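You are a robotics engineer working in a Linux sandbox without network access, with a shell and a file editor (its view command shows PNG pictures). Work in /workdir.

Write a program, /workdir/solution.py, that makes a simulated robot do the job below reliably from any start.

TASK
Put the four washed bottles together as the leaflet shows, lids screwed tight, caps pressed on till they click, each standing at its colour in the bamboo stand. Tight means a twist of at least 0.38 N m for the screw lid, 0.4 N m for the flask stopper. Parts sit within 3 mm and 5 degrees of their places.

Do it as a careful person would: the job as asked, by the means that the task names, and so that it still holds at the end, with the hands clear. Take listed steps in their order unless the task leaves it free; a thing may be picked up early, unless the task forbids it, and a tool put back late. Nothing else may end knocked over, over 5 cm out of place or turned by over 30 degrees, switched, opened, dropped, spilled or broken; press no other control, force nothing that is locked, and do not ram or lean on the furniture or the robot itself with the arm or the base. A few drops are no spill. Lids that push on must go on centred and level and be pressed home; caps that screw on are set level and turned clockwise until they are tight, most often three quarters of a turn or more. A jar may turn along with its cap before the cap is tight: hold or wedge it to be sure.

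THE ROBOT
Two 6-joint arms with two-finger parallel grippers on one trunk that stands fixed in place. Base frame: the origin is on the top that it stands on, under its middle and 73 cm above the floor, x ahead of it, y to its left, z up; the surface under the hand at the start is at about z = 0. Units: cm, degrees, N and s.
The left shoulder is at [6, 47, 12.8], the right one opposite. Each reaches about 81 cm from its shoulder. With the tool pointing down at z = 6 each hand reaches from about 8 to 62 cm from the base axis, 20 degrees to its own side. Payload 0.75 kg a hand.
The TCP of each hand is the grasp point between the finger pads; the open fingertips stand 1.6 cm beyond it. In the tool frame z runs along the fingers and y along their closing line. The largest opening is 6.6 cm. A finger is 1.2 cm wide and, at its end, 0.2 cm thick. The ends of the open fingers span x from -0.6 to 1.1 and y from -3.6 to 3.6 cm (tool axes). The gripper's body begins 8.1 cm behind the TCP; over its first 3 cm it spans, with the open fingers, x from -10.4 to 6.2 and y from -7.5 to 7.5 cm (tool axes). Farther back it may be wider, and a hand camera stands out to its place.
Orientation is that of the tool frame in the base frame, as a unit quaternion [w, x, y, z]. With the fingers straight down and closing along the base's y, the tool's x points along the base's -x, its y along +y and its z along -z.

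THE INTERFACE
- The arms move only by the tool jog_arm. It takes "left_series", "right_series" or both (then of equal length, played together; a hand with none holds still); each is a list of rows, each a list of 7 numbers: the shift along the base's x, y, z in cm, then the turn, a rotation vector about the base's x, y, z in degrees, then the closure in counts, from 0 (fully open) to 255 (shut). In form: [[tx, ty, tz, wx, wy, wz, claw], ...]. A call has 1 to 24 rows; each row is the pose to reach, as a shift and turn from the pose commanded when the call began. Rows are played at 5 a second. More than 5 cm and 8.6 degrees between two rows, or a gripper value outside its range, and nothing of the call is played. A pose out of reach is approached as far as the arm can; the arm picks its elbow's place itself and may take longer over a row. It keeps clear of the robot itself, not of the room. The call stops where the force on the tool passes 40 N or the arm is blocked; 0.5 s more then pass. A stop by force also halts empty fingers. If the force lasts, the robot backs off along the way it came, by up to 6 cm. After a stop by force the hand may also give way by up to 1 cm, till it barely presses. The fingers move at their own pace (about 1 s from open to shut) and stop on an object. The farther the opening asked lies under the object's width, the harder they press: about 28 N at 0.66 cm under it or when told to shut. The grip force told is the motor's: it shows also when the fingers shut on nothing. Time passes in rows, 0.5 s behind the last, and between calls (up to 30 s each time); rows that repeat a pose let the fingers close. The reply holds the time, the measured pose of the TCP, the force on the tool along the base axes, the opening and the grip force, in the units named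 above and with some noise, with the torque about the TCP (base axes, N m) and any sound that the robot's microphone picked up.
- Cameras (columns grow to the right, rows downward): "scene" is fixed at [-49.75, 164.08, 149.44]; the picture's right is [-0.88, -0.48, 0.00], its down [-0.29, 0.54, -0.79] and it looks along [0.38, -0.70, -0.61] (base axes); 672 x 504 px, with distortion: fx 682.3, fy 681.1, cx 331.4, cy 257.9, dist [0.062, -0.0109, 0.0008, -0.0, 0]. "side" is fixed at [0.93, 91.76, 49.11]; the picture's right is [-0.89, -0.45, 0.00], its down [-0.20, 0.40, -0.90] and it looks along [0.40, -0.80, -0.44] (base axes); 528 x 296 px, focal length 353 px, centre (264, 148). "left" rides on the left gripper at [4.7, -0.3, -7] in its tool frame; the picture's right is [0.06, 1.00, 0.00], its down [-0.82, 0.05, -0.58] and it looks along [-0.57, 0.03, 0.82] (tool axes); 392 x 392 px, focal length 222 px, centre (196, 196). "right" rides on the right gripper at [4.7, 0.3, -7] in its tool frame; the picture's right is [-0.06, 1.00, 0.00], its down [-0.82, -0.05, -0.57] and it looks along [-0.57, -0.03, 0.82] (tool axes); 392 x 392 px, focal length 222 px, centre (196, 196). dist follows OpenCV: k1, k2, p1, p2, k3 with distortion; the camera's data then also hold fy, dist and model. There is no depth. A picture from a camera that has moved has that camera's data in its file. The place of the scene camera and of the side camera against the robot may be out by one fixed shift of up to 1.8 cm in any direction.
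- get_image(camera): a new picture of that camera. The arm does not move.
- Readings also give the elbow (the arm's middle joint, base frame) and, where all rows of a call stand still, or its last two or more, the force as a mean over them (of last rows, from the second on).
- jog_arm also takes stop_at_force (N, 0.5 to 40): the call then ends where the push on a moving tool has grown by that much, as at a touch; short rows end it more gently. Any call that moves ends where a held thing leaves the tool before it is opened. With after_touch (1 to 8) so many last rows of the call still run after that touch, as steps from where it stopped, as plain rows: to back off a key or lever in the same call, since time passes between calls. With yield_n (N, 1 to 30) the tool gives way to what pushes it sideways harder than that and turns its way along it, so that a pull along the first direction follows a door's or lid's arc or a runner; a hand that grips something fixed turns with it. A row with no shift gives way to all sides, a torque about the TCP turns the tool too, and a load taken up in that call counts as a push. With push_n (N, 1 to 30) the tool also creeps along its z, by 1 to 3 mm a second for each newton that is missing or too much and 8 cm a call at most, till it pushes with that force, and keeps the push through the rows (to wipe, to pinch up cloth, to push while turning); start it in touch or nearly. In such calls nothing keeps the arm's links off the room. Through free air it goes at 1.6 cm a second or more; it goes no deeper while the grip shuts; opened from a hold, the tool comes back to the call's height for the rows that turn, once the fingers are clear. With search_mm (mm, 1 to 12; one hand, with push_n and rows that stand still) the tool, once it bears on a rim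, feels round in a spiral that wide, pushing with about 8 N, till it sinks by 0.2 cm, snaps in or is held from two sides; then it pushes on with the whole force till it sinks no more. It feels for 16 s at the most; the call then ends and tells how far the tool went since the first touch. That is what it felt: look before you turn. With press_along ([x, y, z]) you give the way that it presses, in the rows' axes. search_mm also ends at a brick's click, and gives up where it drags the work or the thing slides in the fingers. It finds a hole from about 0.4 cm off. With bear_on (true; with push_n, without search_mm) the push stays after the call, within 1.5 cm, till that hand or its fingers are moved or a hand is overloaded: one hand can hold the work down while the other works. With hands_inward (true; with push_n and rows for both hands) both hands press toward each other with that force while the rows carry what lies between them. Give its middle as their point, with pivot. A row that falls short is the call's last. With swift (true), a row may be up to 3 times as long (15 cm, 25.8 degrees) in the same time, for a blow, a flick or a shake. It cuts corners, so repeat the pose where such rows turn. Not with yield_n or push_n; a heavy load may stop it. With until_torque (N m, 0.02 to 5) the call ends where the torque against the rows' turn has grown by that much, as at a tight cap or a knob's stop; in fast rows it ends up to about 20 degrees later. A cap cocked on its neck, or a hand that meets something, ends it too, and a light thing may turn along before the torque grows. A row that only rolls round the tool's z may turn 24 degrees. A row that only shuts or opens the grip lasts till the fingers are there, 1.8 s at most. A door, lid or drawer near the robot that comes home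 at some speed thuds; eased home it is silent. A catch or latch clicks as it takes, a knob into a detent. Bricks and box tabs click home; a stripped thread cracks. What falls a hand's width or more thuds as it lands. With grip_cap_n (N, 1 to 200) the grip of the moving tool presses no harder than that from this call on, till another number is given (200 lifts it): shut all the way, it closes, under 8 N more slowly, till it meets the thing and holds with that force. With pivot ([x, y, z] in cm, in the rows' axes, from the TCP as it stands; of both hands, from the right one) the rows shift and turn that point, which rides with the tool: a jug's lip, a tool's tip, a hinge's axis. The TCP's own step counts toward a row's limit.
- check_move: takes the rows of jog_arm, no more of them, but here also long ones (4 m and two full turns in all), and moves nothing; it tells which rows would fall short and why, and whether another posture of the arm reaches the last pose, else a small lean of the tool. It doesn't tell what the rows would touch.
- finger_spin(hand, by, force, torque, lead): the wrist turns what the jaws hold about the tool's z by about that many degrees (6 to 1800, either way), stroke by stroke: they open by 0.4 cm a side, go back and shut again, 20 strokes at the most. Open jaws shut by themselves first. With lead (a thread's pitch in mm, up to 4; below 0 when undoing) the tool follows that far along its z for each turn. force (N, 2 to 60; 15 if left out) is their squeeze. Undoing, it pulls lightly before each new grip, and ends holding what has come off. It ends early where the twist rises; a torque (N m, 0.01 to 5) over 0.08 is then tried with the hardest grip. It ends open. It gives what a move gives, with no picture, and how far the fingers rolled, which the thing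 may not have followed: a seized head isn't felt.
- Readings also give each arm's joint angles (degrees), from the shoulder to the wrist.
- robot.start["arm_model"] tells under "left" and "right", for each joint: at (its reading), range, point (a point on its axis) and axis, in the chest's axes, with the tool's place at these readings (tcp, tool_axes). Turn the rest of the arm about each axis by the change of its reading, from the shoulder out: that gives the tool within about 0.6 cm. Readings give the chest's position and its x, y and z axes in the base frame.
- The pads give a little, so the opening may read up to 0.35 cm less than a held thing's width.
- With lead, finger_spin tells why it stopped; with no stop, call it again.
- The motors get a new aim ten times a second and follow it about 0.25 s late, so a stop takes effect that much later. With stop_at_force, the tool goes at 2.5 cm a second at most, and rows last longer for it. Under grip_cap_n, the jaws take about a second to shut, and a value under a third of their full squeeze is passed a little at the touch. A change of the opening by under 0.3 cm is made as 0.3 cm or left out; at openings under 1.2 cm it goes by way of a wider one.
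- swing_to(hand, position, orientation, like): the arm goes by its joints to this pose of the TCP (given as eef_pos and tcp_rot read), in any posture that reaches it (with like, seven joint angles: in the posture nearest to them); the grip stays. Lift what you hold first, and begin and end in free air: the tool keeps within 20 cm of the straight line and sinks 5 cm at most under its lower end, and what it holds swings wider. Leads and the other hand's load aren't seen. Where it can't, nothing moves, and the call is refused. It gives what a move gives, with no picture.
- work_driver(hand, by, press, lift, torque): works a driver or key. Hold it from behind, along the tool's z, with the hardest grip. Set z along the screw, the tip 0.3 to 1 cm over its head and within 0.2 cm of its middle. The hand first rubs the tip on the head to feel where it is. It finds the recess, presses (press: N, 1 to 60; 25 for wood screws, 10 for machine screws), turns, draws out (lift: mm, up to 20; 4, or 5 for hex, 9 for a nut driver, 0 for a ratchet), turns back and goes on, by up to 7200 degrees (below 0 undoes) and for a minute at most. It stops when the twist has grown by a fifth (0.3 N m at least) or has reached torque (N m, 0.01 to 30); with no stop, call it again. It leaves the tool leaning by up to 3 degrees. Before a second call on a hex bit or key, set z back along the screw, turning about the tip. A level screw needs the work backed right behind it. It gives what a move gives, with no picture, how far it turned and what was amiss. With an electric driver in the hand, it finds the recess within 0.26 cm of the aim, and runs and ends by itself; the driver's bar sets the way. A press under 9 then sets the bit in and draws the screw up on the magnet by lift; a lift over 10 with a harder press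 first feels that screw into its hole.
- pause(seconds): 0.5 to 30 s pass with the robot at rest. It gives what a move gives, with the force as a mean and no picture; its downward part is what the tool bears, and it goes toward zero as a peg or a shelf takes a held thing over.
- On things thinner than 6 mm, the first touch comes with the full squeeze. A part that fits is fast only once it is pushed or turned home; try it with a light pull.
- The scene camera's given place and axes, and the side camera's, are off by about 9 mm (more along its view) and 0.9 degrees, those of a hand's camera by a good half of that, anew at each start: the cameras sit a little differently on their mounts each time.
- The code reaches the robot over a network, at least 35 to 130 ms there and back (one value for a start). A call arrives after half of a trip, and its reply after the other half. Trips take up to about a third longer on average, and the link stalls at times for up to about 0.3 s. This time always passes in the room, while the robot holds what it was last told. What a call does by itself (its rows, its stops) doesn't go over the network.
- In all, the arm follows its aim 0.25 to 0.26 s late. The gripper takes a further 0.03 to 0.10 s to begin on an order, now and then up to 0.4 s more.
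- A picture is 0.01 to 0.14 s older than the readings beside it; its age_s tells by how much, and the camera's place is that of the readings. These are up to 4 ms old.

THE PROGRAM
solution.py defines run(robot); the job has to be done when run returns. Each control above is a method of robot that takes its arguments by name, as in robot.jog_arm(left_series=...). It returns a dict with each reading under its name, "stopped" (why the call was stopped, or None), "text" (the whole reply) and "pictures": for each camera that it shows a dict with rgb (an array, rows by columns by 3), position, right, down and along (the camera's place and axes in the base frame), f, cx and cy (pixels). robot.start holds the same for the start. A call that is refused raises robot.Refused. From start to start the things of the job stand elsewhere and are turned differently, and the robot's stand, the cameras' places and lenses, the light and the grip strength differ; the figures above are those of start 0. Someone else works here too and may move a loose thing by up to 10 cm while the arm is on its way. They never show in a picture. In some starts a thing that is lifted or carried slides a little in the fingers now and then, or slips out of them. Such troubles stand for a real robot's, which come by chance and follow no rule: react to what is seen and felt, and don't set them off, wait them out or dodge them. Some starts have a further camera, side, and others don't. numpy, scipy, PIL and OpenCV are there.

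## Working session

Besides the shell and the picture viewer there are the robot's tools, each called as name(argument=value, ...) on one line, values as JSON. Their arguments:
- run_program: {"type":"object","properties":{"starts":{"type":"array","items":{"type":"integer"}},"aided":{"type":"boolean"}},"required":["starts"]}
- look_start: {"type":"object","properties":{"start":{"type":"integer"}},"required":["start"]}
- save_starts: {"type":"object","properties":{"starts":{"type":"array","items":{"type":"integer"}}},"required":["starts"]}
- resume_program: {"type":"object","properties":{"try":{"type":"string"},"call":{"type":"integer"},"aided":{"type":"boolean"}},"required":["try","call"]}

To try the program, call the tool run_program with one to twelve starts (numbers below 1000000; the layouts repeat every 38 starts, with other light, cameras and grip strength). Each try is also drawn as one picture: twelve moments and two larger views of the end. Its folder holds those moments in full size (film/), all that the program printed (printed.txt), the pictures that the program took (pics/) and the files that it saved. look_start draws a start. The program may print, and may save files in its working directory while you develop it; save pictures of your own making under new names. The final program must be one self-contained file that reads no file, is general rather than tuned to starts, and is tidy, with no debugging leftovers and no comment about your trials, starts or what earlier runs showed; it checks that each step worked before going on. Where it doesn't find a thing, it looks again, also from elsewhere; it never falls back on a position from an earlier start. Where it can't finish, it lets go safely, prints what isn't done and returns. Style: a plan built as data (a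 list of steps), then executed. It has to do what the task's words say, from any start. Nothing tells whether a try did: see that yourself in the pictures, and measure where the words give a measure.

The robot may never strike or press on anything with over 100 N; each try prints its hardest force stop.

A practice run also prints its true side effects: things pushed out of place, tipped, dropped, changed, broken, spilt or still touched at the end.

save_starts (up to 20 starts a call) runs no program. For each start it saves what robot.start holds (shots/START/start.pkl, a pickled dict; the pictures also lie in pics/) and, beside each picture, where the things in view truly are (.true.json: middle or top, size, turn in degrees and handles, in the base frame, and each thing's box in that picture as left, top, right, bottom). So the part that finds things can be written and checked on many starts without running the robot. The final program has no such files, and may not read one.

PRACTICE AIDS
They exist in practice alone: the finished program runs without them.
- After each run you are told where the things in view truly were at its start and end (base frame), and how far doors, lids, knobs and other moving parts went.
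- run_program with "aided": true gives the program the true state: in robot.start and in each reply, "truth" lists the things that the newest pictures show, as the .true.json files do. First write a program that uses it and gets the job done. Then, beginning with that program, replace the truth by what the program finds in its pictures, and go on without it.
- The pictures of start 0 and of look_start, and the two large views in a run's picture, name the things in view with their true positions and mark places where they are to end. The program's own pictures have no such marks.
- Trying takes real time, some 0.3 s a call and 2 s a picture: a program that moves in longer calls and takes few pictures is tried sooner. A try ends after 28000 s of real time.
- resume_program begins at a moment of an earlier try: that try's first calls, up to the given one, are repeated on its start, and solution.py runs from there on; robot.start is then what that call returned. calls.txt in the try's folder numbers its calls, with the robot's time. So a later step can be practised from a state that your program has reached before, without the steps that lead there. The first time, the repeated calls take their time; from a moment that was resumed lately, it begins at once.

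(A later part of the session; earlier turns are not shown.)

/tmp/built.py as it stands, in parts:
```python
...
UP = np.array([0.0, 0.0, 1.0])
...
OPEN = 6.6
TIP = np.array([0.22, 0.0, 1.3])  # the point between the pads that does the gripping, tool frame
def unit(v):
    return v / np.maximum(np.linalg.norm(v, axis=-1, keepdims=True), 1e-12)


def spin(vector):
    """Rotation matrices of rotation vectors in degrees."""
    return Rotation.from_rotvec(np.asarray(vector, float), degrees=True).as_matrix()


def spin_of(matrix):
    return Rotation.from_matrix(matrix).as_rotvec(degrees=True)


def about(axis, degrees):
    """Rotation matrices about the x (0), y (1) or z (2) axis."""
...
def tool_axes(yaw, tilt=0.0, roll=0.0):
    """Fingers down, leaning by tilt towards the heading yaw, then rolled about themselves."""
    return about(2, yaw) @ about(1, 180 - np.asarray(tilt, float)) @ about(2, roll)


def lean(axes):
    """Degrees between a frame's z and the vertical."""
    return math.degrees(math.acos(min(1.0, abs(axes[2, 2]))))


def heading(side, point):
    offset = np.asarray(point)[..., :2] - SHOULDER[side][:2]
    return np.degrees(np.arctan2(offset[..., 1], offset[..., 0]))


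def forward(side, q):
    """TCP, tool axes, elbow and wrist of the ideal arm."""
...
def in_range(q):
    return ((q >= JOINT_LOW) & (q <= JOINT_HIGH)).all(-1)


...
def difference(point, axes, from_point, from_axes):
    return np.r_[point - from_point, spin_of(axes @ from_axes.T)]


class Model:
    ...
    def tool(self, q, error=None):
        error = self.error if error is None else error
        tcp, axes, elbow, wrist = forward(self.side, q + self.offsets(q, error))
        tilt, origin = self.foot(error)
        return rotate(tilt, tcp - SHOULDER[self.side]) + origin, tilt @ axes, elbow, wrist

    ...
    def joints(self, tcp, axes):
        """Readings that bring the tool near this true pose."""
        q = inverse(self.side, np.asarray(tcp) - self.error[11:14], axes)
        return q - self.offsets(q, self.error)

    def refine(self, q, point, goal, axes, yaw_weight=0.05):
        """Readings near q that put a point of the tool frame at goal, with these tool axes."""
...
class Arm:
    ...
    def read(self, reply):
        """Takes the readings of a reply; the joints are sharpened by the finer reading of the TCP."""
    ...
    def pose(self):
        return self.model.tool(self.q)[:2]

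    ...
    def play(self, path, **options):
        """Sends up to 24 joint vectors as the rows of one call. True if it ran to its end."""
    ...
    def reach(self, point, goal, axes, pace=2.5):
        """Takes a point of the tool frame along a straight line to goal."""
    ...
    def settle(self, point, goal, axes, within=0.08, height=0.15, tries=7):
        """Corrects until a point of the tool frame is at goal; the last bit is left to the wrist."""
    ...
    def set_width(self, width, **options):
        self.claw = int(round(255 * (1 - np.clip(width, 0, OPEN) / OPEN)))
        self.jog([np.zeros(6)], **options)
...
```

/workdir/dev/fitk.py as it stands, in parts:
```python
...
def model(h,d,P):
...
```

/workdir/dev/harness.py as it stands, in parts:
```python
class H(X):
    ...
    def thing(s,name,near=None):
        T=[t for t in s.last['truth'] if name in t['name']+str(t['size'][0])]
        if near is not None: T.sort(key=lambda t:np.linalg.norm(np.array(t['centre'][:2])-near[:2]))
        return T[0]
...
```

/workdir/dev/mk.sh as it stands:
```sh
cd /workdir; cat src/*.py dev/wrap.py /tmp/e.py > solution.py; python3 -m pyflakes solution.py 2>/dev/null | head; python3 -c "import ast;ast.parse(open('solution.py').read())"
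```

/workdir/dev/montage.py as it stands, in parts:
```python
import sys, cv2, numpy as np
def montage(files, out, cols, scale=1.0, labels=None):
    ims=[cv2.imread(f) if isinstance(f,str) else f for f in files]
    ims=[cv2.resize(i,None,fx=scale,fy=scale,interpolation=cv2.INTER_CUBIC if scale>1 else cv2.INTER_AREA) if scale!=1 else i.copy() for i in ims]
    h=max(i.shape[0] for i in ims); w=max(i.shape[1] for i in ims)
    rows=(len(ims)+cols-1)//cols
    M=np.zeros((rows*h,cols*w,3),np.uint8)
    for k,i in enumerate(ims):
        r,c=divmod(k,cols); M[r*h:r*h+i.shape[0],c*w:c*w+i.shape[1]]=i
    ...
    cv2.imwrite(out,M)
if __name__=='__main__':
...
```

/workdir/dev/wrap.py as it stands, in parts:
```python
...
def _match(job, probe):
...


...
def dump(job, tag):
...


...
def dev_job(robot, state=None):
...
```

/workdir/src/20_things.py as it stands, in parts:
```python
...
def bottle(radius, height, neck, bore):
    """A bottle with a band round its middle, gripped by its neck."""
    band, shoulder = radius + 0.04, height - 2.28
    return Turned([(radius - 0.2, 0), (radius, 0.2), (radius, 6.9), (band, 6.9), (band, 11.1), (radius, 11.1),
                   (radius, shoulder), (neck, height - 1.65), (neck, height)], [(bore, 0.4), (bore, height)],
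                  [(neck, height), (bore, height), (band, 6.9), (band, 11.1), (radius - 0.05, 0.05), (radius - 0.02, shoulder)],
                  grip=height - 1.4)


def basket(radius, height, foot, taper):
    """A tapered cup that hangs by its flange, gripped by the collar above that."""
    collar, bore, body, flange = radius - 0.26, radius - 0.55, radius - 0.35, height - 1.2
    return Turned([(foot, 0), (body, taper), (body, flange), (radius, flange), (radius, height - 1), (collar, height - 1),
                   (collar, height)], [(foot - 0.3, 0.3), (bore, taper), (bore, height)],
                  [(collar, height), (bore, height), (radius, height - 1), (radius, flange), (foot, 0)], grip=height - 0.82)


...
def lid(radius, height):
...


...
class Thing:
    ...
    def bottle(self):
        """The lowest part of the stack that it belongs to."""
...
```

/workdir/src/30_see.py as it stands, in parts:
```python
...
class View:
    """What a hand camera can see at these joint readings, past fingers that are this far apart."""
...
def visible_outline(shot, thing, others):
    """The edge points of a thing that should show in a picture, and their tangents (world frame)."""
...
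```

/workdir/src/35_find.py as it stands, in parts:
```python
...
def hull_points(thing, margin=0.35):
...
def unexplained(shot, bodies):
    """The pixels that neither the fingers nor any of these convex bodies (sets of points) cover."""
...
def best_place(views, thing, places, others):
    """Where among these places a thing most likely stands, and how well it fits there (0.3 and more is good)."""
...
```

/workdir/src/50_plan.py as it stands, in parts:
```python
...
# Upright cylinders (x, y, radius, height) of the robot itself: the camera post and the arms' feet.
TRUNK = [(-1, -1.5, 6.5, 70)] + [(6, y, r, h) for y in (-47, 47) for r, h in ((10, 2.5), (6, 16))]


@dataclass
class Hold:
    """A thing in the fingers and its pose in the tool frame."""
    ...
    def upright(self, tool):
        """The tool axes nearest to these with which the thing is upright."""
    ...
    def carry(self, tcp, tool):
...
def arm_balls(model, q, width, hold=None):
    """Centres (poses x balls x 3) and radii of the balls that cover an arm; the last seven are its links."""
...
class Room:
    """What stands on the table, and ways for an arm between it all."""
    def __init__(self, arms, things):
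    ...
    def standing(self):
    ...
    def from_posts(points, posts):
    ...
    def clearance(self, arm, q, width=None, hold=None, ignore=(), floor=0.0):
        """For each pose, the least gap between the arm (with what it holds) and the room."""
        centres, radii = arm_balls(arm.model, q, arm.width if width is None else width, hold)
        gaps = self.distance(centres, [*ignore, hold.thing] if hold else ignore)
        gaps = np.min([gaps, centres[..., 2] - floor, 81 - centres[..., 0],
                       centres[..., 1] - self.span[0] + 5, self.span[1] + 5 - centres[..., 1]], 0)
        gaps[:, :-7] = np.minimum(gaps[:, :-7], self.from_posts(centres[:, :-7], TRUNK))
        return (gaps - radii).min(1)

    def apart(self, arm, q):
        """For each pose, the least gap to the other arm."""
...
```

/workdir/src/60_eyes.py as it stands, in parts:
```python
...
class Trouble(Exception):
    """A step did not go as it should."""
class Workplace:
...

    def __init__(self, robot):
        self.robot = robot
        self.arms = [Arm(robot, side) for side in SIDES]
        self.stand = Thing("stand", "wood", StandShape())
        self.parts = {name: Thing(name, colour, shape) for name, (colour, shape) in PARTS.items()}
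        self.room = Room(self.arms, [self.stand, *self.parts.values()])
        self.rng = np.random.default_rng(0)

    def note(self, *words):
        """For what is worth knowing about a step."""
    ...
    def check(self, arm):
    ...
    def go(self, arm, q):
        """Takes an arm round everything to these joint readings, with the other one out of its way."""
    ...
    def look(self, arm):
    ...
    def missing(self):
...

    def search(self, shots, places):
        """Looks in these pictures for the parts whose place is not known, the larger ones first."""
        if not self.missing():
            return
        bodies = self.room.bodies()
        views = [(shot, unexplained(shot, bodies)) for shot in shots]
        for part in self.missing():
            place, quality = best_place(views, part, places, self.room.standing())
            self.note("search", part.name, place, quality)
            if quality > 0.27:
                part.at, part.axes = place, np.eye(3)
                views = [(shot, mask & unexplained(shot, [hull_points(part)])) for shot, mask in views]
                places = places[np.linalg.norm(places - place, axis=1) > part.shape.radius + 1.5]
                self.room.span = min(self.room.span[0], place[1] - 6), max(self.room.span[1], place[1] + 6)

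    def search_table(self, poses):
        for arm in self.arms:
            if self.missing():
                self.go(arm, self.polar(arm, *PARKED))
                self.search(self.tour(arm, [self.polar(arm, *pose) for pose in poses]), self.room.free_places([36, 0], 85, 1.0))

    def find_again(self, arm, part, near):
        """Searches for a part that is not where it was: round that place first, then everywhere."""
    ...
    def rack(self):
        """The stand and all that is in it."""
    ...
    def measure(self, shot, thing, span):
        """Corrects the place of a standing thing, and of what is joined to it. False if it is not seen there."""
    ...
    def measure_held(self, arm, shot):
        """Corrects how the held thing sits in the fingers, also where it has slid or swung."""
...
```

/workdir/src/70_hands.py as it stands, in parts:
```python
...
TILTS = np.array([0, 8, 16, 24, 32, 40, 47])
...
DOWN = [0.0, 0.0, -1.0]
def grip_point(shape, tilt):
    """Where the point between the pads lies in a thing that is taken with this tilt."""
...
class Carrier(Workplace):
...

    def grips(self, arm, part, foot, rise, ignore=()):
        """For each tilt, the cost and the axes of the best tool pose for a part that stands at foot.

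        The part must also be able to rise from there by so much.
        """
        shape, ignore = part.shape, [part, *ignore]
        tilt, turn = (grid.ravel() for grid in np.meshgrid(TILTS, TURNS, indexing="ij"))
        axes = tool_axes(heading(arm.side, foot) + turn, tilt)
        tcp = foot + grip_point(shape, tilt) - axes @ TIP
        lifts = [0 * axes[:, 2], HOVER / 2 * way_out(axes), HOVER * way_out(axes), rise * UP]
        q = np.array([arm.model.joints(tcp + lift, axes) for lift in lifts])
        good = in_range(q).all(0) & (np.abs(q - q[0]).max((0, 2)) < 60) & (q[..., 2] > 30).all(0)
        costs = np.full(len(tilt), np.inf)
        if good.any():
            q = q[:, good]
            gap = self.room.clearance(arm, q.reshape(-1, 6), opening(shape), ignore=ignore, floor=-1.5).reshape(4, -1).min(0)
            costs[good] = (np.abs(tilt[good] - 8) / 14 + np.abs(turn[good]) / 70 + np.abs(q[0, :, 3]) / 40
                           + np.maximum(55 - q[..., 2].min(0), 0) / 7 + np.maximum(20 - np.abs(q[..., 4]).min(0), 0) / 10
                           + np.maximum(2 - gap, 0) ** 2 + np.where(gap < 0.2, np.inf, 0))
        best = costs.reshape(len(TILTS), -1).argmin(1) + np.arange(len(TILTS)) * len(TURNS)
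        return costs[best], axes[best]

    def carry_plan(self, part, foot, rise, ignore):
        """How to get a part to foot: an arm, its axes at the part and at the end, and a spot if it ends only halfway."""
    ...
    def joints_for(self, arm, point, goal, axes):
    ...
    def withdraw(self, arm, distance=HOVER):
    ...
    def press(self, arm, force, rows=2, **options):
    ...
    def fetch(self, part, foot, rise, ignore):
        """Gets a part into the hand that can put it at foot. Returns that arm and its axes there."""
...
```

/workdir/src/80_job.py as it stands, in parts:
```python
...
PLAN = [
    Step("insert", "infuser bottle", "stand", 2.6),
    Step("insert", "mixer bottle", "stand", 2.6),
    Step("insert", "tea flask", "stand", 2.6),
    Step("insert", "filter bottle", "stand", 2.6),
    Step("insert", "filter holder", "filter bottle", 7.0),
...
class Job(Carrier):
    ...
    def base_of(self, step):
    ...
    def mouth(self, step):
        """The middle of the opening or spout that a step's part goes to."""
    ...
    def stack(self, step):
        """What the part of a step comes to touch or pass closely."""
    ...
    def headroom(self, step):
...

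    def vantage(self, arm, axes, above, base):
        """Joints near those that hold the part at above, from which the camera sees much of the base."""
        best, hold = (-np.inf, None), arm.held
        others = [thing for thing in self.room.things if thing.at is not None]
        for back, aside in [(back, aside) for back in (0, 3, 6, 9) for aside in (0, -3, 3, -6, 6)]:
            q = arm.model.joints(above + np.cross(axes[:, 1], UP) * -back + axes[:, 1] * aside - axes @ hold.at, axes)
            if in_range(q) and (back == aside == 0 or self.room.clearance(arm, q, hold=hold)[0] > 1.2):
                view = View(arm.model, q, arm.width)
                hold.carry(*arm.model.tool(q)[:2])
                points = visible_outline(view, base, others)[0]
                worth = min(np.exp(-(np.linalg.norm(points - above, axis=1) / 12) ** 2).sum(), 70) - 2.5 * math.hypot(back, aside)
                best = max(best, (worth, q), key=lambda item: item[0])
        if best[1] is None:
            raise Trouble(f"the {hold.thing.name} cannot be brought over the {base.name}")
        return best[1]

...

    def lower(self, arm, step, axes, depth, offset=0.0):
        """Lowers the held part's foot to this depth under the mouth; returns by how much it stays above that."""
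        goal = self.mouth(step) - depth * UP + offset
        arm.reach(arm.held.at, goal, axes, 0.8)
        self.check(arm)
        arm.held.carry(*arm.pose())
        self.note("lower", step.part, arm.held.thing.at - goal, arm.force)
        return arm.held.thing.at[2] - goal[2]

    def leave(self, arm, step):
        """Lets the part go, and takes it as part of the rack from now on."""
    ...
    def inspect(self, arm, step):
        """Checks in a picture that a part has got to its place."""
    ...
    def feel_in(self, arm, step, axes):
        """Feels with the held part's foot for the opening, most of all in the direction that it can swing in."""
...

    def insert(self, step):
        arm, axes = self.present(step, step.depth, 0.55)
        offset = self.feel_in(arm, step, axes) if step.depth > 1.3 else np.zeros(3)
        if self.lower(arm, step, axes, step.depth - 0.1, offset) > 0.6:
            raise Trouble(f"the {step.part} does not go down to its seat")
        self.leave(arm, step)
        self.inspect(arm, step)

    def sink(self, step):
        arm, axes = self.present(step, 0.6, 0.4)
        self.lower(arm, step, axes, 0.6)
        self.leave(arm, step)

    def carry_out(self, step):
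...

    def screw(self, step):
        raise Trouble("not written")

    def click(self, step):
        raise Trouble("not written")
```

```bash
cd /workdir; python3 - <<'E'
p='src/20_things.py'; s=open(p).read()
s=s.replace('''"""A tapered cup that hangs by its flange, gripped by the collar above that."""''','''"""A tapered cup that hangs by its flange, and is gripped by it."""''')
s=s.replace("(radius, flange), (foot, 0)], grip=height - 0.82)","(radius, flange), (foot, 0)], grip=max(flange - 0.7, 0.85))")
s=s.replace("grip=height - 1.4)","grip=height - 1.3)")
open(p,'w').write(s)

p='src/60_eyes.py'; s=open(p).read()
old=s[s.index("    def search(self"):s.index("    def search_table")]
new='''    def search(self, shots, places):
        """Looks in these pictures for the parts whose place is not known, the larger ones first."""
        waiting = self.missing()
        bodies = self.room.bodies() if waiting else []
        views = [(shot, unexplained(shot, bodies)) for shot in shots if waiting]
        while waiting:
            part, others = waiting[0], self.room.standing()
            place, quality = best_place(views, part, places, others)
            for rival in waiting[1:] if quality > 0.27 else ():
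                if rival.colour == part.colour:
                    there, fits = best_place(views, rival, places[np.linalg.norm(places - place, axis=1) < 2.5], others)
                    if fits > quality + 0.03:
                        part, place, quality = rival, there, fits
            self.note("search", part.name, place, quality)
            waiting.remove(part)
            if quality > 0.27:
                part.at, part.axes = place, np.eye(3)
                views = [(shot, mask & unexplained(shot, [hull_points(part)])) for shot, mask in views]
                places = places[np.linalg.norm(places - place, axis=1) > part.shape.radius + 1.5]
                self.room.span = min(self.room.span[0], place[1] - 6), max(self.room.span[1], place[1] + 6)

'''
s=s.replace(old,new); open(p,'w').write(s)

p='src/80_job.py'; s=open(p).read()
old=s[s.index("    def vantage"):s.index("    def lower")]
new='''    def vantage(self, arm, axes, above, marks):
        """Joints near those that hold the part at above, from which the camera sees much of one of the marks.

        Returns them and that mark, which is None if none shows well.
        """
        best, hold = (-np.inf, None, None), arm.held
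        others = [thing for thing in self.room.things if thing.at is not None]
        for back, aside in [(back, aside) for back in (0, 3, 6, 9, 13) for aside in (0, -3, 3, -6, 6)]:
            q = arm.model.joints(above + np.cross(axes[:, 1], UP) * -back + axes[:, 1] * aside - axes @ hold.at, axes)
            if in_range(q) and (back == aside == 0 or self.room.clearance(arm, q, hold=hold)[0] > 1.2):
                view = View(arm.model, q, arm.width)
                hold.carry(*arm.model.tool(q)[:2])
                for k, mark in enumerate(marks):
                    points = visible_outline(view, mark, others)[0]
                    worth = min(np.exp(-(np.linalg.norm(points - above, axis=1) / 12) ** 2).sum(), 70) * (0.4 if k else 1)
                    worth += 20 * (len(points) > 25) - 2.5 * math.hypot(back, aside)
                    best = max(best, (worth, q, mark if len(points) > 25 else None), key=lambda item: item[0])
        if best[1] is None:
            raise Trouble(f"the {hold.thing.name} cannot be brought to its place")
        return best[1:]

    def present(self, step, lowest, gap):
        """Fetches the part and holds it upright, its foot gap over the middle of the mouth."""
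        part, base = self.parts[step.part], self.base_of(step)
        sunk = self.stand.at[2]
        for member in self.rack():
            member.at = member.at - sunk * UP
        high = self.headroom(step) + 2.2
        arm, axes = self.fetch(part, self.mouth(step) - lowest * UP, lowest + high, self.stack(step))
        marks = self.rack() if base is self.stand else [base, *self.stack(step)]
        q, mark = self.vantage(arm, arm.held.upright(axes), self.mouth(step) + high * UP, marks)
        self.go(arm, q)
        shot = self.look(arm)
        self.measure_held(arm, shot)
        if mark and not self.measure(shot, mark, 1.2):
            raise Trouble(f"the {mark.name} is not seen at its place")
        for height, pace in ((high - 1, 2.0), (gap, 1.0)):
            arm.reach(arm.held.at, self.mouth(step) + height * UP, arm.held.upright(axes), pace)
            arm.settle(arm.held.at, self.mouth(step) + height * UP, arm.held.upright(axes), 0.15, 0.3, 3)
            self.check(arm)
        shot = self.look(arm)
        self.measure_held(arm, shot)
        self.measure(shot, base, 0.3)
        arm.settle(arm.held.at, self.mouth(step) + gap * UP, arm.held.upright(axes), 0.07, 0.25, 5)
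        self.check(arm)
        return arm, arm.held.upright(axes)

'''
s=s.replace(old,new)
old=s[s.index("    def insert"):s.index("    def sink")]
new='''    def insert(self, step):
        """Lowers a part into its opening as far as the fingers can follow, and lets it go."""
        depth = min(step.depth - 0.1, self.parts[step.part].shape.grip - 0.15)
        arm, axes = self.present(step, depth, 0.55)
        offset = self.feel_in(arm, step, axes) if depth > 1.3 else np.zeros(3)
        if self.lower(arm, step, axes, depth, offset) > 0.6:
            raise Trouble(f"the {step.part} does not go down to its seat")
        self.leave(arm, step)
        self.inspect(arm, step)

'''
s=s.replace(old,new)
old=s[s.index("    def screw"):s.index("    def click")]
new='''    def best_stroke(self, part):
        """The arm and its tool axes, ten degrees apart, for the longest clockwise turn that it can give a lid."""
        best, shape = (0, None, None), part.shape
        for arm in self.arms:
            for tilt in TILTS[:-1]:
                axes = tool_axes(heading(arm.side, part.at) + np.arange(150, -151, -10), tilt)
                tcp = part.at + grip_point(shape, tilt) - axes @ TIP
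                q = np.array([arm.model.joints(tcp + lift * UP, axes) for lift in (0, 3.5)])
                good = in_range(q).all(0) & (q[..., 2].min(0) > 36) & (np.abs(q[0, :, 3:]) < [70, 110, 150]).all(1)
                if good.any():
                    good[good] = self.room.clearance(arm, q[0, good], OPEN, ignore=self.stacked_with(part)) > 0.25
                first = 0
                for last in range(len(good)):
                    if not good[last] or np.abs(q[0, last] - q[0, last - 1]).max() > 25:
                        first = last + (not good[last])
                    elif min(last - first, 22) * (1 - tilt / 70) > best[0]:
                        best = min(last - first, 22) * (1 - tilt / 70), arm, axes[first:last + 1]
        if best[1] is None:
            raise Trouble(f"the {part.name} cannot be turned")
        spare = max(len(best[2]) - 23, 0) // 2
        return best[1], best[2][spare:spare + 23]

    def stacked_with(self, part):
        return [other for other in self.parts.values() if other.base and other.bottle() is part.bottle()]

    def grip_lid(self, arm, part, axes):
        """Brings the fingers down round a lid that sits on its bottle, and shuts them."""
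        inside, shape = grip_point(part.shape, lean(axes)), part.shape
        above = (min(shape.height, 3.1) - shape.grip + 0.6) * UP
        self.go(arm, self.joints_for(arm, TIP, part.at + inside + above, axes))
        if not self.measure(self.look(arm), part, 0.6):
            raise Trouble(f"the {part.name} is not seen on its bottle")
        arm.settle(TIP, part.at + inside + above, axes, 0.12, 0.3, 4)
        arm.reach(TIP, part.at + inside, axes, 1.0)
        arm.settle(TIP, part.at + inside, axes, 0.1, 0.2, 4)
        self.check(arm)
        arm.set_width(0)
        if abs(arm.width - shape.width + 0.1) > 0.5:
            raise Trouble(f"the fingers missed the {part.name}")

    def turn(self, arm, part, degrees, push, torque, wedge=0.0):
        """Turns the gripped lid clockwise while pressing it down. Returns how far the hand turned."""
        (tcp, tool), q, path = arm.pose(), arm.q, []
        foot, middle = part.bottle().at, tcp + tool @ TIP
        inwards = unit((self.stand.at - foot) @ self.stand.axes[:, 0] * self.stand.axes[:, 0])
        angles = np.r_[np.zeros(5 if wedge else 2), np.linspace(0, degrees, int(degrees / (4 if wedge else 7.5)) + 2)[1:]]
        for k, angle in enumerate(angles):
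            tip = spin(np.cross(UP, inwards) * wedge * np.clip((k - 1) / 3, 0, 1))
            q = arm.model.refine(q, TIP, foot + tip @ (middle - foot), tip @ about(2, -angle) @ tool, 1.0)
            path.append(q)
        arm.play(path, push_n=push, press_along=DOWN, until_torque=torque)
        after = arm.pose()[1] @ tool.T
        turned = -math.degrees(math.atan2(after[1, 0], after[0, 0]))
        self.note("turn", part.name, degrees, turned, arm.force, arm.torque, arm.pose()[0] + arm.pose()[1] @ TIP - middle, arm.stopped)
        return turned

    def screw(self, step):
        part = self.parts[step.part]
        arm, axes = self.present(step, 0.8, 0.5)
        self.lower(arm, step, axes, 0.8)
        self.press(arm, 5)
        self.note("set on", part.at - self.mouth(step))
        self.leave(arm, replace(step, depth=0.8))
        self.inspect(arm, step)

'''
s=s.replace(old,new); open(p,'w').write(s)
E
cat > /tmp/e.py <<'E'
def run(robot):
    job=dev_job(robot,'/workdir/runs/020_start11/state_11.pkl')
    try:
        for i,step in enumerate(PLAN[11:15]):
            job.note('STEP',step.part); job.carry_out(step); dump(job,f'{i+12:02d}')
        for step in PLAN[11:15]:
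            arm,axes=job.best_stroke(job.parts[step.part]); job.note(step.part,arm.side,len(axes),lean(axes[0]))
    except Exception: print(_tb.format_exc()[-300:])
E
sh dev/mk.sh; grep "== state 11" runs/020_start11/notes.txt
```

```text
== state 11 call 348 cpu 24
```

resume_program(try="020_start11", call=348, aided=true)

```text
start 11: the program ran to its end; ended at 502 s after 66 calls; force stops 0; side effects: none; picture: runs/022_start11/film.png
truly, at the start (base frame, cm): bamboo bottle stand middle [43.3, 11.1, 1.7], turned 80.0 degrees; infuser bottle middle [44.9, 37.9, 8.0], turned -15.0 degrees; fruit basket middle [41.9, -13.4, 4.9], turned 97.0 degrees; pip sieve middle [26.4, 7.9, 1.3], turned 58.0 degrees; mixer bottle middle [52.0, -27.7, 7.5], turned 108.0 degrees; wire mixing ball middle [29.9, 18.3, 1.8], turned 174.0 degrees; strainer middle [43.3, -30.5, 1.3], turned -35.0 degrees; tea flask middle [66.8, 50.0, 8.3], turned -132.0 degrees; tea basket middle [31.1, 39.2, 3.6], turned 142.0 degrees; filter bottle middle [56.1, -18.6, 8.5], turned 37.0 degrees; filter holder middle [55.3, 51.6, 4.1], turned -45.0 degrees; carbon filter middle [28.5, -27.4, 2.6], turned -174.0 degrees; screw lid middle [32.4, -15.8, 2.3], turned 13.0 degrees; spout cap middle [31.1, 27.4, 1.0], turned -131.0 degrees; screw lid middle [20.9, 44.4, 2.2], turned -55.0 degrees; spout cap middle [20.0, 10.3, 1.0], turned 71.0 degrees
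truly, at the end (base frame, cm): bamboo bottle stand middle [43.3, 11.1, 1.7], turned 80.0 degrees; infuser bottle middle [40.7, -2.2, 8.8], turned -57.0 degrees; fruit basket middle [40.7, -2.2, 13.2], turned 107.0 degrees; pip sieve middle [40.6, -2.2, 18.4], turned 41.0 degrees; mixer bottle middle [42.1, 6.7, 8.3], turned 140.0 degrees; wire mixing ball middle [42.7, 7.1, 3.0], turned 170.0 degrees; strainer middle [42.1, 6.7, 15.7], turned -47.0 degrees; tea flask middle [43.7, 15.7, 9.1], turned -175.0 degrees; tea basket middle [43.7, 15.8, 14.9], turned 118.0 degrees; filter bottle middle [45.5, 24.5, 9.3], turned 172.0 degrees; filter holder middle [45.5, 24.5, 14.9], turned -81.0 degrees; carbon filter middle [45.4, 24.5, 18.0], turned -106.0 degrees; screw lid middle [32.4, -15.8, 2.3], turned 13.0 degrees; spout cap middle [31.1, 27.4, 1.0], turned -131.0 degrees; screw lid middle [20.9, 44.4, 2.2], turned -55.0 degrees; spout cap middle [20.0, 10.3, 1.0], turned 71.0 degrees
^^^^^^^^^^^^^^^^^^^^^^^^^^^^^^^^^^
  File "solution.py", line 1600, in fetch
    if self.take(arm, part, taking):
       ~~~~~~~~~^^^^^^^^^^^^^^^^^^^
  File "solution.py", line 1556, in take
    raise Trouble(f"the fingers missed the {part.name}")
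<run_path>.Trouble: the fingers missed the blue lid
```

```bash
cd /workdir; grep -vE "held|gripped" runs/022_start11/notes.txt | cut -c1-140; d=runs/022_start11/dbg; python3 dev/montage.py /tmp/m.jpg 4 0.6 $d/*inspect.jpg
```

```text
 349  429.4 STEP yellow lid
 349  429.4 plan yellow lid 0.06 left 8.00 None
 353  437.9 measure yellow lid [0.03 -0.00 0.01] 0.63 96.82 0.67 
 358  442.1 measure yellow lid [0.11 0.06 0.05] 0.45 80.35 0.50 
 363  449.7 measure filter bottle [0.16 0.14 0.02] 0.42 31.08 0.54 | true [-0.05 -0.63 -0.02] tilt 0 yaw 171.0
 366  452.3 measure filter bottle [-0.03 0.01 0.06] 0.46 33.74 0.54 | true [-0.02 -0.65 -0.08] tilt 0 yaw 171.0
 368  454.7 lower yellow lid [0.03 -0.03 0.03] [0.20 -1.40 3.60]
 369  455.7 set on [0.09 -0.13 -0.94]
 372  458.3 measure filter bottle [0.19 -0.01 0.03] 0.49 24.65 0.56 | true [-0.01 -0.64 -0.11] tilt 0 yaw 172.0
 372  458.3 inspect yellow lid [-0.02 -0.03 -0.15] 0.36 0.47 92.27 0.63 
== state 12 call 372 cpu 2
 372  458.3 STEP stopper
 372  458.3 plan stopper 0.53 left 8.00 None
 374  463.0 measure stopper [0.01 -0.11 0.02] 0.69 69.57 0.77 
 377  465.5 measure stopper [-0.01 -0.06 0.07] 0.49 66.13 0.67 
 382  472.7 measure tea flask [-0.19 -0.17 -0.07] 0.55 48.21 0.72 | true [-0.06 -0.49 0.12] tilt 0 yaw -175.0
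 385  475.3 measure tea flask [0.01 0.01 0.01] 0.54 49.37 0.74 | true [-0.07 -0.51 0.11] tilt 0 yaw -175.0
 387  477.7 lower stopper [0.05 -0.12 0.06] [0.90 -0.80 2.70]
 388  478.7 set on [0.05 -0.11 -0.83]
 391  481.3 measure tea flask [-0.07 0.16 0.02] 0.57 44.02 0.72 | true [-0.10 -0.56 0.09] tilt 0 yaw -175.0
 391  481.3 inspect stopper [0.01 0.04 -0.10] 1.07 0.65 72.04 0.82 
== state 13 call 391 cpu 4
 391  481.3 STEP blue lid
 391  481.3 plan blue lid 3.10 left 8.00 None
 393  486.0 measure blue lid [0.05 -0.19 -0.04] 0.56 87.13 0.62 | true [0.19 -0.27 0.04] tilt 0 yaw -55.0
 403  493.4 measure blue lid [0.00 0.01 -0.00] 0.58 87.27 0.60 | true [0.18 -0.28 0.04] tilt 0 yaw -55.0
 408  496.7 measure blue lid [-0.00 -0.00 -0.00] 0.59 90.23 0.62 | true [0.18 -0.27 0.04] tilt 0 yaw -55.0
 413  500.0 measure blue lid [0.01 -0.00 -0.00] 0.58 86.42 0.60 | true [0.18 -0.27 0.04] tilt 0 yaw -55.0
```

```bash
cd /workdir; tail -2 runs/022_start11/notes.txt | cut -c1-200; tail -22 runs/022_start11/log.txt | cut -c1-260 | head -14; d=runs/022_start11/dbg; python3 dev/montage.py /tmp/m.jpg 4 0.6 $d/*inspect.jpg $d/0366_measure.jpg $d/0413_measure.jpg
```

```text
 413  500.0 measure blue lid [0.01 -0.00 -0.00] 0.58 86.42 0.60 | true [0.18 -0.27 0.04] tilt 0 yaw -55.0
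 414  501.8 gripped blue lid 0.00 5.80 [0.34 -0.08 4.62]
388 t478.7 jog_arm left rows 2 {'push_n': 5, 'press_along': [0.0, 0.0, -1.0]} p [43.86, 15.29, 18.64] F [2.5, -0.8, 2.1] T [0.08, 0.2, 0.03] w 4.84 None 
389 t479.7 jog_arm left rows 1 {} p [43.88, 15.27, 18.62] F [3.9, -1.4, 1.7] T [0.05, 0.11, 0.03] w 6.6 None 
390 t481.3 jog_arm left rows 5 {} p [43.68, 15.57, 23.22] F [-7.6, 4.5, -4.1] T [-0.11, -0.08, -0.02] w 6.6 None 
392 t486.0 jog_arm left rows 19 {} p [20.94, 44.8, 7.35] F [4.8, -1.2, 0.8] T [0.08, 0.11, 0.03] w 6.6 None 
394 t487.0 jog_arm left rows 2 {} p [20.93, 44.7, 6.96] F [-0.6, 2.1, 3.9] T [-0.03, 0.16, 0.0] w 6.6 None 
395 t487.8 jog_arm left rows 1 {} p [20.91, 44.69, 6.92] F [-0.9, -0.2, 3.0] T [-0.04, 0.1, 0.01] w 6.6 None 
396 t488.6 jog_arm left rows 1 {} p [20.9, 44.69, 6.91] F [-1.6, 0.6, 3.0] T [-0.05, 0.09, -0.02] w 6.6 None 
397 t489.4 jog_arm left rows 1 {} p [20.89, 44.7, 6.9] F [-1.1, -0.7, 2.4] T [-0.04, 0.1, -0.02] w 6.6 None 
398 t490.2 jog_arm left rows 7 {} p [20.87, 44.7, 6.89] F [-1.6, 0.8, 2.6] T [-0.01, 0.08, 0.02] w 6.6 None 
399 t491.0 jog_arm left rows 1 {} p [20.86, 44.7, 6.88] F [-1.4, 0.2, 1.6] T [0.02, 0.08, 0.01] w 6.6 None 
400 t491.8 jog_arm left rows 1 {} p [20.86, 44.7, 6.87] F [-1.3, -0.2, 2.4] T [-0.02, 0.08, -0.04] w 6.6 None 
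401 t492.6 jog_arm left rows 1 {} p [20.85, 44.7, 6.86] F [-1.9, 0.7, 1.1] T [0.0, 0.09, 0.02] w 6.6 None 
402 t493.4 jog_arm left rows 1 {} p [20.84, 44.7, 6.85] F [-1.3, 1.2, 1.4] T [-0.03, 0.06, 0.01] w 6.6 None 
404 t494.3 jog_arm left rows 1 {} p [20.84, 44.71, 6.83] F [-0.9, 0.3, 2.0] T [-0.02, 0.1, 0.02] w 6.6 None 
```

View /tmp/m.jpg

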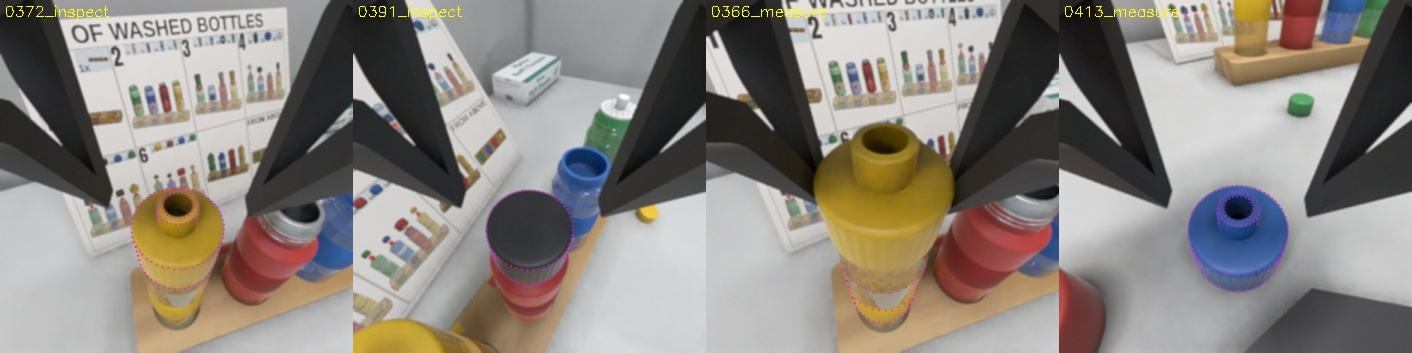

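```bash
cd /workdir; cat > /tmp/e.py <<'E'
def run(robot):
    job=dev_job(robot,'/workdir/runs/022_start11/state_13.pkl'); arm=job.arms[0]; part=job.parts['blue lid']
    print(arm.q.round(), arm.pose()[0])
    o,oa=forward('left',arm.q+arm.lag)[:2]
    r=robot.check_move(left_series=[[0,0,-z,0,0,0,0] for z in (1,2,3,4,5)]); print({k:v for k,v in r.items() if k not in('truth',)})
    L=[]
    for tilt in (0,8,16,32):
      for turn in (0,30,-30,60,-60,90,-90,120,-120):
        ax=tool_axes(heading('left',part.at)+turn,tilt); tcp=part.at+grip_point(part.shape,tilt)-ax@TIP
        q=arm.model.joints(tcp,ax)
        if not in_range(q): continue
        t,a=forward('left',q)[:2]; d=difference(t,a,o,oa)
        r=robot.check_move(left_series=[[*map(float,d),0]])
        c,rad=arm_balls(arm.model,q,6.6)
        g=(Room.from_posts(c[:,:-7],TRUNK)-rad[:-7]).min()
        job.note(tilt,turn,q.round(),g,r['text'][:170].replace('\n',' '))
E
sh dev/mk.sh
```

```text
(no output)
```

resume_program(try="022_start11", call=400)

```text
start 11: the program ran to its end; ended at 496 s after 37 calls; force stops 0; side effects: none; picture: runs/023_start11/film.png
truly, at the start (base frame, cm): bamboo bottle stand middle [43.3, 11.1, 1.7], turned 80.0 degrees; infuser bottle middle [44.9, 37.9, 8.0], turned -15.0 degrees; fruit basket middle [41.9, -13.4, 4.9], turned 97.0 degrees; pip sieve middle [26.4, 7.9, 1.3], turned 58.0 degrees; mixer bottle middle [52.0, -27.7, 7.5], turned 108.0 degrees; wire mixing ball middle [29.9, 18.3, 1.8], turned 174.0 degrees; strainer middle [43.3, -30.5, 1.3], turned -35.0 degrees; tea flask middle [66.8, 50.0, 8.3], turned -132.0 degrees; tea basket middle [31.1, 39.2, 3.6], turned 142.0 degrees; filter bottle middle [56.1, -18.6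, 8.5], turned 37.0 degrees; filter holder middle [55.3, 51.6, 4.1], turned -45.0 degrees; carbon filter middle [28.5, -27.4, 2.6], turned -174.0 degrees; screw lid middle [32.4, -15.8, 2.3], turned 13.0 degrees; spout cap middle [31.1, 27.4, 1.0], turned -131.0 degrees; screw lid middle [20.9, 44.4, 2.2], turned -55.0 degrees; spout cap middle [20.0, 10.3, 1.0], turned 71.0 degrees
truly, at the end (base frame, cm): bamboo bottle stand middle [43.3, 11.1, 1.7], turned 80.0 degrees; infuser bottle middle [40.7, -2.2, 8.8], turned -57.0 degrees; fruit basket middle [40.7, -2.2, 13.2], turned 107.0 degrees; pip sieve middle [40.6, -2.2, 18.4], turned 41.0 degrees; mixer bottle middle [42.1, 6.7, 8.3], turned 140.0 degrees; strainer middle [42.1, 6.7, 15.7], turned -47.0 degrees; tea flask middle [43.7, 15.7, 9.1], turned -175.0 degrees; tea basket middle [43.7, 15.8, 14.9], turned 118.0 degrees; filter bottle middle [45.5, 24.5, 9.3], turned 172.0 degrees; filter holder middle [45.5, 24.5, 14.9], turned -81.0 degrees; carbon filter middle [45.4, 24.5, 18.0], turned -106.0 degrees; screw lid middle [32.4, -15.8, 2.3], turned 13.0 degrees; spout cap middle [31.1, 27.4, 1.0], turned -131.0 degrees; screw lid middle [20.9, 44.4, 2.2], turned -55.0 degrees; spout cap middle [20.0, 10.3, 1.0], turned 71.0 degrees; flask stopper middle [43.7, 15.7, 17.9], turned -13.0 degrees
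[  4. -40. 156.   4.  56. -35.] [20.54359931 44.88528515  6.93225532]
{'stopped': None, 'text': "left hand would fall short: row 1, 2, 3, 4, 5 (row 1: the arm would meet the robot's body; short by 1.0 cm and 0.0 degrees; no clear posture reaches the last pose from here; it does with the tool turned by [-4.0, 30.0, -3.0] degrees about the base axes)", 'left hand would fall short': "row 1, 2, 3, 4, 5 (row 1: the arm would meet the robot's body; short by 1.0 cm and 0.0 degrees; no clear posture reaches the last pose from here; it does with the tool turned by [-4.0, 30.0, -3.0] degrees about the base axes)", 'pictures': {}}
```

```bash
cd /workdir; cut -c12-230 runs/023_start11/notes.txt | sed 's/\.00//g'
```

```text
 0 0 [10 -24 157 -1 46 4] 2.34 every row is in reach
 0 30 [10 -24 157 -1 46 33] 2.19 left hand would fall short: row 1 (row 1: the arm would meet the robot's body; short by 1.3 cm and 15.0 degrees; no clear posture reaches the last pose from here; it do
 0 -30 [11 -24 157 -1 46 -26] 2.21 left hand would fall short: row 1 (row 1: the arm would meet the robot's body; short by 5.2 cm and 8.0 degrees; no clear posture reaches the last pose from here; it d
 0 60 [10 -25 158 -1 46 63] 0.49 left hand would fall short: row 1 (row 1: the arm would meet the robot's body; short by 2.7 cm and 46.0 degrees; no clear posture reaches the last pose from here; it do
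 0 -60 [11 -24 158 -1 46 -56] 0.50 left hand would fall short: row 1 (row 1: the arm would meet the robot's body; short by 5.2 cm and 32.0 degrees; no clear posture reaches the last pose from here; it 
 0 90 [10 -25 158 -1 46 93] -0.09 left hand would fall short: row 1 (row 1: the arm would meet the robot's body; short by 3.2 cm and 73.0 degrees; no clear posture reaches the last pose from here)
 0 -90 [11 -25 158 -1 46 -85] -0.09 left hand would fall short: row 1 (row 1: the arm would meet the robot's body; short by 5.2 cm and 62.0 degrees; no clear posture reaches the last pose from here)
 0 120 [10 -25 158 -1 46 123] 0.29 left hand would fall short: row 1 (row 1: the arm would meet the robot's body; short by 3.5 cm and 101.0 degrees; no clear posture reaches the last pose from here)
 0 -120 [11 -25 158 -1 46 -116] 0.28 left hand would fall short: row 1 (row 1: the arm would meet the robot's body; short by 5.2 cm and 91.0 degrees; no clear posture reaches the last pose from here; i
 8 0 [11 -32 162 -1 41 4] 0.53 left hand would fall short: row 1 (row 1: the arm would meet the robot's body; short by 5.0 cm and 29.0 degrees; no clear posture reaches the last pose from here; it does
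 8 30 [17 -30 162 -8 42 45] 1.66 left hand would fall short: row 1 (row 1: the arm would meet the robot's body; short by 1.8 cm and 21.0 degrees; no clear posture reaches the last pose from here; it do
 8 -30 [4 -31 162 6 42 -37] 1.66 left hand would fall short: row 1 (row 1: the arm would meet the robot's body; short by 5.1 cm and 2.0 degrees; no clear posture reaches the last pose from here; it doe
 8 60 [20 -27 160 -12 44 81] 0.35 left hand would fall short: row 1 (row 1: the arm would meet the robot's body; short by 2.7 cm and 47.0 degrees; no clear posture reaches the last pose from here; it d
 8 -60 [0 -28 160 9 44 -73] 0.36 left hand would fall short: row 1 (row 1: the arm would meet the robot's body; short by 5.1 cm and 31.0 degrees; no clear posture reaches the last pose from here)
 8 90 [21 -24 157 -12 47 111] -0.03 left hand would fall short: row 1 (row 1: the arm would meet the robot's body; short by 3.2 cm and 74.0 degrees; no clear posture reaches the last pose from here; it
 8 -90 [-0 -24 157 9 47 -104] -0.03 left hand would fall short: row 1 (row 1: the arm would meet the robot's body; short by 5.1 cm and 61.0 degrees; no clear posture reaches the last pose from here)
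 8 120 [19 -21 155 -9 50 137] 0.52 left hand would fall short: row 1 (row 1: the arm would meet the robot's body; short by 3.5 cm and 101.0 degrees; no clear posture reaches the last pose from here; it
 8 -120 [2 -21 155 7 50 -130] 0.51 left hand would fall short: row 1 (row 1: the arm would meet the robot's body; short by 5.2 cm and 91.0 degrees; no clear posture reaches the last pose from here; it 
 16 0 [11 -40 167 -2 36 5] -1.18 left hand would fall short: row 1 (row 1: the arm would meet the robot's body; short by 4.9 cm and 29.0 degrees; no clear posture reaches the last pose from here; it do
 16 30 [27 -36 165 -19 40 63] 0.55 left hand would fall short: row 1 (row 1: the arm would meet the robot's body; short by 2.2 cm and 26.0 degrees; no clear posture reaches the last pose from here; it 
 16 -30 [-5 -36 166 16 39 -54] 0.55 left hand would fall short: row 1 (row 1: the arm would meet the robot's body; short by 5.0 cm and 6.0 degrees; no clear posture reaches the last pose from here)
 16 60 [33 -28 161 -23 46 101] 0.13 left hand would fall short: row 1 (row 1: the arm would meet the robot's body; short by 2.8 cm and 50.0 degrees; no clear posture reaches the last pose from here)
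 16 -60 [-12 -28 162 21 45 -94] 0.13 left hand would fall short: row 1 (row 1: the arm would meet the robot's body; short by 5.1 cm and 32.0 degrees; no clear posture reaches the last pose from here)
 16 90 [31 -21 156 -20 51 127] -0.01 left hand would fall short: row 1 (row 1: the arm would meet the robot's body; short by 3.2 cm and 74.0 degrees; no clear posture reaches the last pose from here; i
 16 -90 [-11 -21 157 18 50 -120] -0.02 left hand would fall short: row 1 (row 1: the arm would meet the robot's body; short by 5.2 cm and 62.0 degrees; no clear posture reaches the last pose from here)
 16 120 [26 -15 152 -15 55 148] 0.73 left hand would fall short: row 1 (row 1: the arm would meet the robot's body; short by 3.4 cm and 100.0 degrees; no clear posture reaches the last pose from here; 
 16 -120 [-5 -16 152 13 54 -141] 0.72 left hand would fall short: row 1 (row 1: the arm would meet the robot's body; short by 5.2 cm and 91.0 degrees; no clear posture reaches the last pose from here; 
 32 30 [57 -38 172 -46 47 112] -1.86 left hand would fall short: row 1 (row 1: the arm would meet the robot's body; short by 3.6 cm and 44.0 degrees; no clear posture reaches the last pose from here)
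 32 -30 [-36 -39 173 43 46 -104] -1.86 left hand would fall short: row 1 (row 1: the arm would meet the robot's body; short by 5.4 cm and 22.0 degrees; no clear posture reaches the last pose from here)
 32 60 [56 -20 163 -40 53 137] -0.96 left hand would fall short: row 1 (row 1: the arm would meet the robot's body; short by 3.2 cm and 54.0 degrees; no clear posture reaches the last pose from here)
 32 -60 [-36 -21 163 38 53 -131] -0.96 left hand would fall short: row 1 (row 1: the arm would meet the robot's body; short by 5.4 cm and 38.0 degrees; no clear posture reaches the last pose from here)
 32 90 [47 -10 153 -30 59 150] -0.13 left hand would fall short: row 1 (row 1: the arm would meet the robot's body; short by 3.3 cm and 76.0 degrees; no clear posture reaches the last pose from here)
 32 -90 [-27 -10 154 29 59 -144] -0.13 left hand would fall short: row 1 (row 1: the arm would meet the robot's body; short by 5.4 cm and 65.0 degrees; no clear posture reaches the last pose from here;
 32 120 [35 -3 146 -20 65 161] 1.09 left hand would fall short: row 1 (row 1: the arm would meet the robot's body; short by 3.5 cm and 99.0 degrees; no clear posture reaches the last pose from here; it
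 32 -120 [-15 -3 146 19 64 -155] 1.07 left hand would fall short: row 1 (row 1: the arm would meet the robot's body; short by 5.3 cm and 93.0 degrees; no clear posture reaches the last pose from here; 
```

```bash
cd /workdir; python3 - <<'E'
p='src/50_plan.py'; s=open(p).read()
s=s.replace('''for r, h in ((10, 2.5), (6, 16))]
''','''for r, h in ((10, 2.5), (6, 16))]
# The robot keeps this box round its gripper's body out of these cylinders round its shoulders.
CASE = np.array([(x, y, -9.5) for x in (6.2, -2, -10.4) for y in (-7.5, -3.75, 0, 3.75, 7.5)])
GUARDS = [(6, y, 8, 20) for y in (-47, 47)]
''')
s=s.replace('''        return (gaps - radii).min(1)

    def apart''','''        tcp, axes = arm.model.tool(np.atleast_2d(q))[:2]
        return np.minimum((gaps - radii).min(1), self.from_posts(CASE @ np.swapaxes(axes, 1, 2) + tcp[:, None], GUARDS).min(1))

    def apart''')
open(p,'w').write(s)
p='src/70_hands.py'; s=open(p).read()
s=s.replace('''+ np.maximum(2 - gap, 0) ** 2 + np.where(gap < 0.2, np.inf, 0))
''','''+ np.maximum(2 - gap, 0) ** 2 + np.where(gap < 0.2, np.inf, 0))
        for tried_by, place, tried in self.failed_grips:
            if tried_by is arm and np.linalg.norm(place - foot) < 3:
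                costs += 8 * (np.linalg.norm(spin_of(axes @ tried.T), axis=1) < 20)
''')
s=s.replace('''                break
        arm.set_width(0)
''','''                break
        if np.abs(part.at + inside - tcp - tool @ TIP).max() > 0.35:
            self.failed_grips.append((arm, part.at, axes))
            self.withdraw(arm)
            return False
        arm.set_width(0)
''')
s=s.replace('''    def grips(self''','''    def __init__(self, robot):
        super().__init__(robot)
        self.failed_grips = []

    def grips(self''')
open(p,'w').write(s)
E
cat > /tmp/e.py <<'E'
def run(robot):
    job=dev_job(robot,'/workdir/runs/022_start11/state_13.pkl')
    try:
        for i,step in enumerate(PLAN[13:15]):
            job.note('STEP',step.part); job.carry_out(step); dump(job,f'{i+14:02d}')
        for step in PLAN[11:15]:
            arm,axes=job.best_stroke(job.parts[step.part]); job.note(step.part,arm.side,len(axes),lean(axes[0]))
    except Exception: print(_tb.format_exc()[-300:])
E
sh dev/mk.sh
```

```text
(no output)
```

resume_program(try="022_start11", call=391, aided=true)

```text
start 11: the program ran to its end; ended at 554 s after 62 calls; force stops 0; side effects: none; picture: runs/024_start11/film.png
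truly, at the start (base frame, cm): bamboo bottle stand middle [43.3, 11.1, 1.7], turned 80.0 degrees; infuser bottle middle [44.9, 37.9, 8.0], turned -15.0 degrees; fruit basket middle [41.9, -13.4, 4.9], turned 97.0 degrees; pip sieve middle [26.4, 7.9, 1.3], turned 58.0 degrees; mixer bottle middle [52.0, -27.7, 7.5], turned 108.0 degrees; wire mixing ball middle [29.9, 18.3, 1.8], turned 174.0 degrees; strainer middle [43.3, -30.5, 1.3], turned -35.0 degrees; tea flask middle [66.8, 50.0, 8.3], turned -132.0 degrees; tea basket middle [31.1, 39.2, 3.6], turned 142.0 degrees; filter bottle middle [56.1, -18.6, 8.5], turned 37.0 degrees; filter holder middle [55.3, 51.6, 4.1], turned -45.0 degrees; carbon filter middle [28.5, -27.4, 2.6], turned -174.0 degrees; screw lid middle [32.4, -15.8, 2.3], turned 13.0 degrees; spout cap middle [31.1, 27.4, 1.0], turned -131.0 degrees; screw lid middle [20.9, 44.4, 2.2], turned -55.0 degrees; spout cap middle [20.0, 10.3, 1.0], turned 71.0 degrees
truly, at the end (base frame, cm): bamboo bottle stand middle [43.3, 11.1, 1.7], turned 80.0 degrees; infuser bottle middle [40.8, -2.0, 8.8], turned -57.0 degrees; fruit basket middle [40.7, -2.0, 13.2], turned 107.0 degrees; pip sieve middle [40.7, -1.9, 18.4], turned 41.0 degrees; mixer bottle middle [42.3, 6.6, 8.3], turned 141.0 degrees; strainer middle [42.3, 6.7, 15.7], turned -35.0 degrees; tea flask middle [43.7, 15.7, 9.1], turned -175.0 degrees; tea basket middle [43.7, 15.8, 14.9], turned 118.0 degrees; filter bottle middle [45.5, 24.5, 9.3], turned 172.0 degrees; filter holder middle [45.5, 24.5, 14.9], turned -81.0 degrees; carbon filter middle [45.4, 24.5, 18.0], turned -106.0 degrees; screw lid middle [40.8, -2.0, 18.3], turned 15.0 degrees; spout cap middle [31.1, 27.4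, 1.0], turned -131.0 degrees; screw lid middle [42.3, 6.6, 17.2], turned -109.0 degrees; spout cap middle [20.0, 10.3, 1.0], turned 71.0 degrees; flask stopper middle [43.7, 15.7, 17.9], turned -13.0 degrees
```

```bash
cd /workdir; grep -vE "held|measure" runs/024_start11/notes.txt | cut -c1-140
```

```text
 392  482.5 STEP blue lid
 392  482.5 plan blue lid 7.06 left 0.00 [20.00 -3.00 0.00]
 400  492.8 gripped blue lid 5.70 5.80 [0.04 -0.05 0.01]
 406  501.6 set down blue lid [19.90 -3.00 0.24] 0.28
 409  504.2 plan blue lid 1.48 left 16.00 None
 416  511.4 gripped blue lid 5.70 5.80 [0.04 0.07 -0.04]
 424  520.6 lower blue lid [0.02 0.03 -0.06] [0.80 -1.10 4.80]
 425  521.6 set on [0.02 0.02 -0.85]
 428  524.2 inspect blue lid [-0.00 0.05 -0.04] 0.85 0.51 93.66 0.62 | true [-0.12 -0.61 -0.10] tilt 0 yaw -109.0
== state 14 call 428 cpu 4
 428  524.2 STEP green lid
 428  524.2 plan green lid 3.17 right 24.00 None
 439  540.0 gripped green lid 5.44 5.60 [-0.00 -0.03 -0.04]
 449  550.5 lower green lid [-0.02 -0.02 0.10] [4.30 5.40 2.00]
 450  551.5 set on [0.03 0.06 -1.00]
 453  554.1 inspect green lid [-0.04 -0.07 -0.16] 0.43 0.38 109.37 0.72 | true [-0.10 -0.51 -0.02] tilt 0 yaw 15.0
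== state 15 call 453 cpu 5
 453  554.1 yellow lid left 23 0.00
 453  554.1 stopper left 15 0.00
 453  554.1 blue lid left 10 16.00
 453  554.1 green lid right 13 32.00
```

```bash
cd /workdir; cat >> dev/wrap.py <<'E'


def tru(job, arm, part):
    job.robot.get_image(camera=arm.side); out = []
    for p in (part, part.bottle(), job.stand):
        t, c = _match(job, p); out.append(f"{p.name[:6]} {t['centre']} y{t['yaw']:.0f} t{t['tilt']}" if t else '-')
    job.note('      T', ' | '.join(out))
E
cat > /tmp/e.py <<'E'
def run(robot):
    job=dev_job(robot,'/workdir/runs/024_start11/state_15.pkl')
    try:
        for step in [PLAN[14],PLAN[13],PLAN[12],PLAN[11]]:
            part=job.parts[step.part]; total=0; job.note('STEP',part.name)
            while total<520:
                arm,axes=job.best_stroke(part); job.grip_lid(arm,part,axes[0])
                if total==0: tru(job,arm,part)
                left=10*(len(axes)-1)
                while left>5:
                    d=min(left,120); t=job.turn(arm,part,d,8,0.25); total+=t; left-=d; tru(job,arm,part)
                    if arm.stopped: break
                stop=arm.stopped
                arm.set_width(OPEN); tcp,tool=arm.pose(); arm.reach(TIP,tcp+tool@TIP+3*UP,tool,1.5)
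                if stop: break
            job.note('total',total)
        dump(job,'16')
    except Exception: print(_tb.format_exc()[-300:])
E
sh dev/mk.sh
```

```text
(no output)
```

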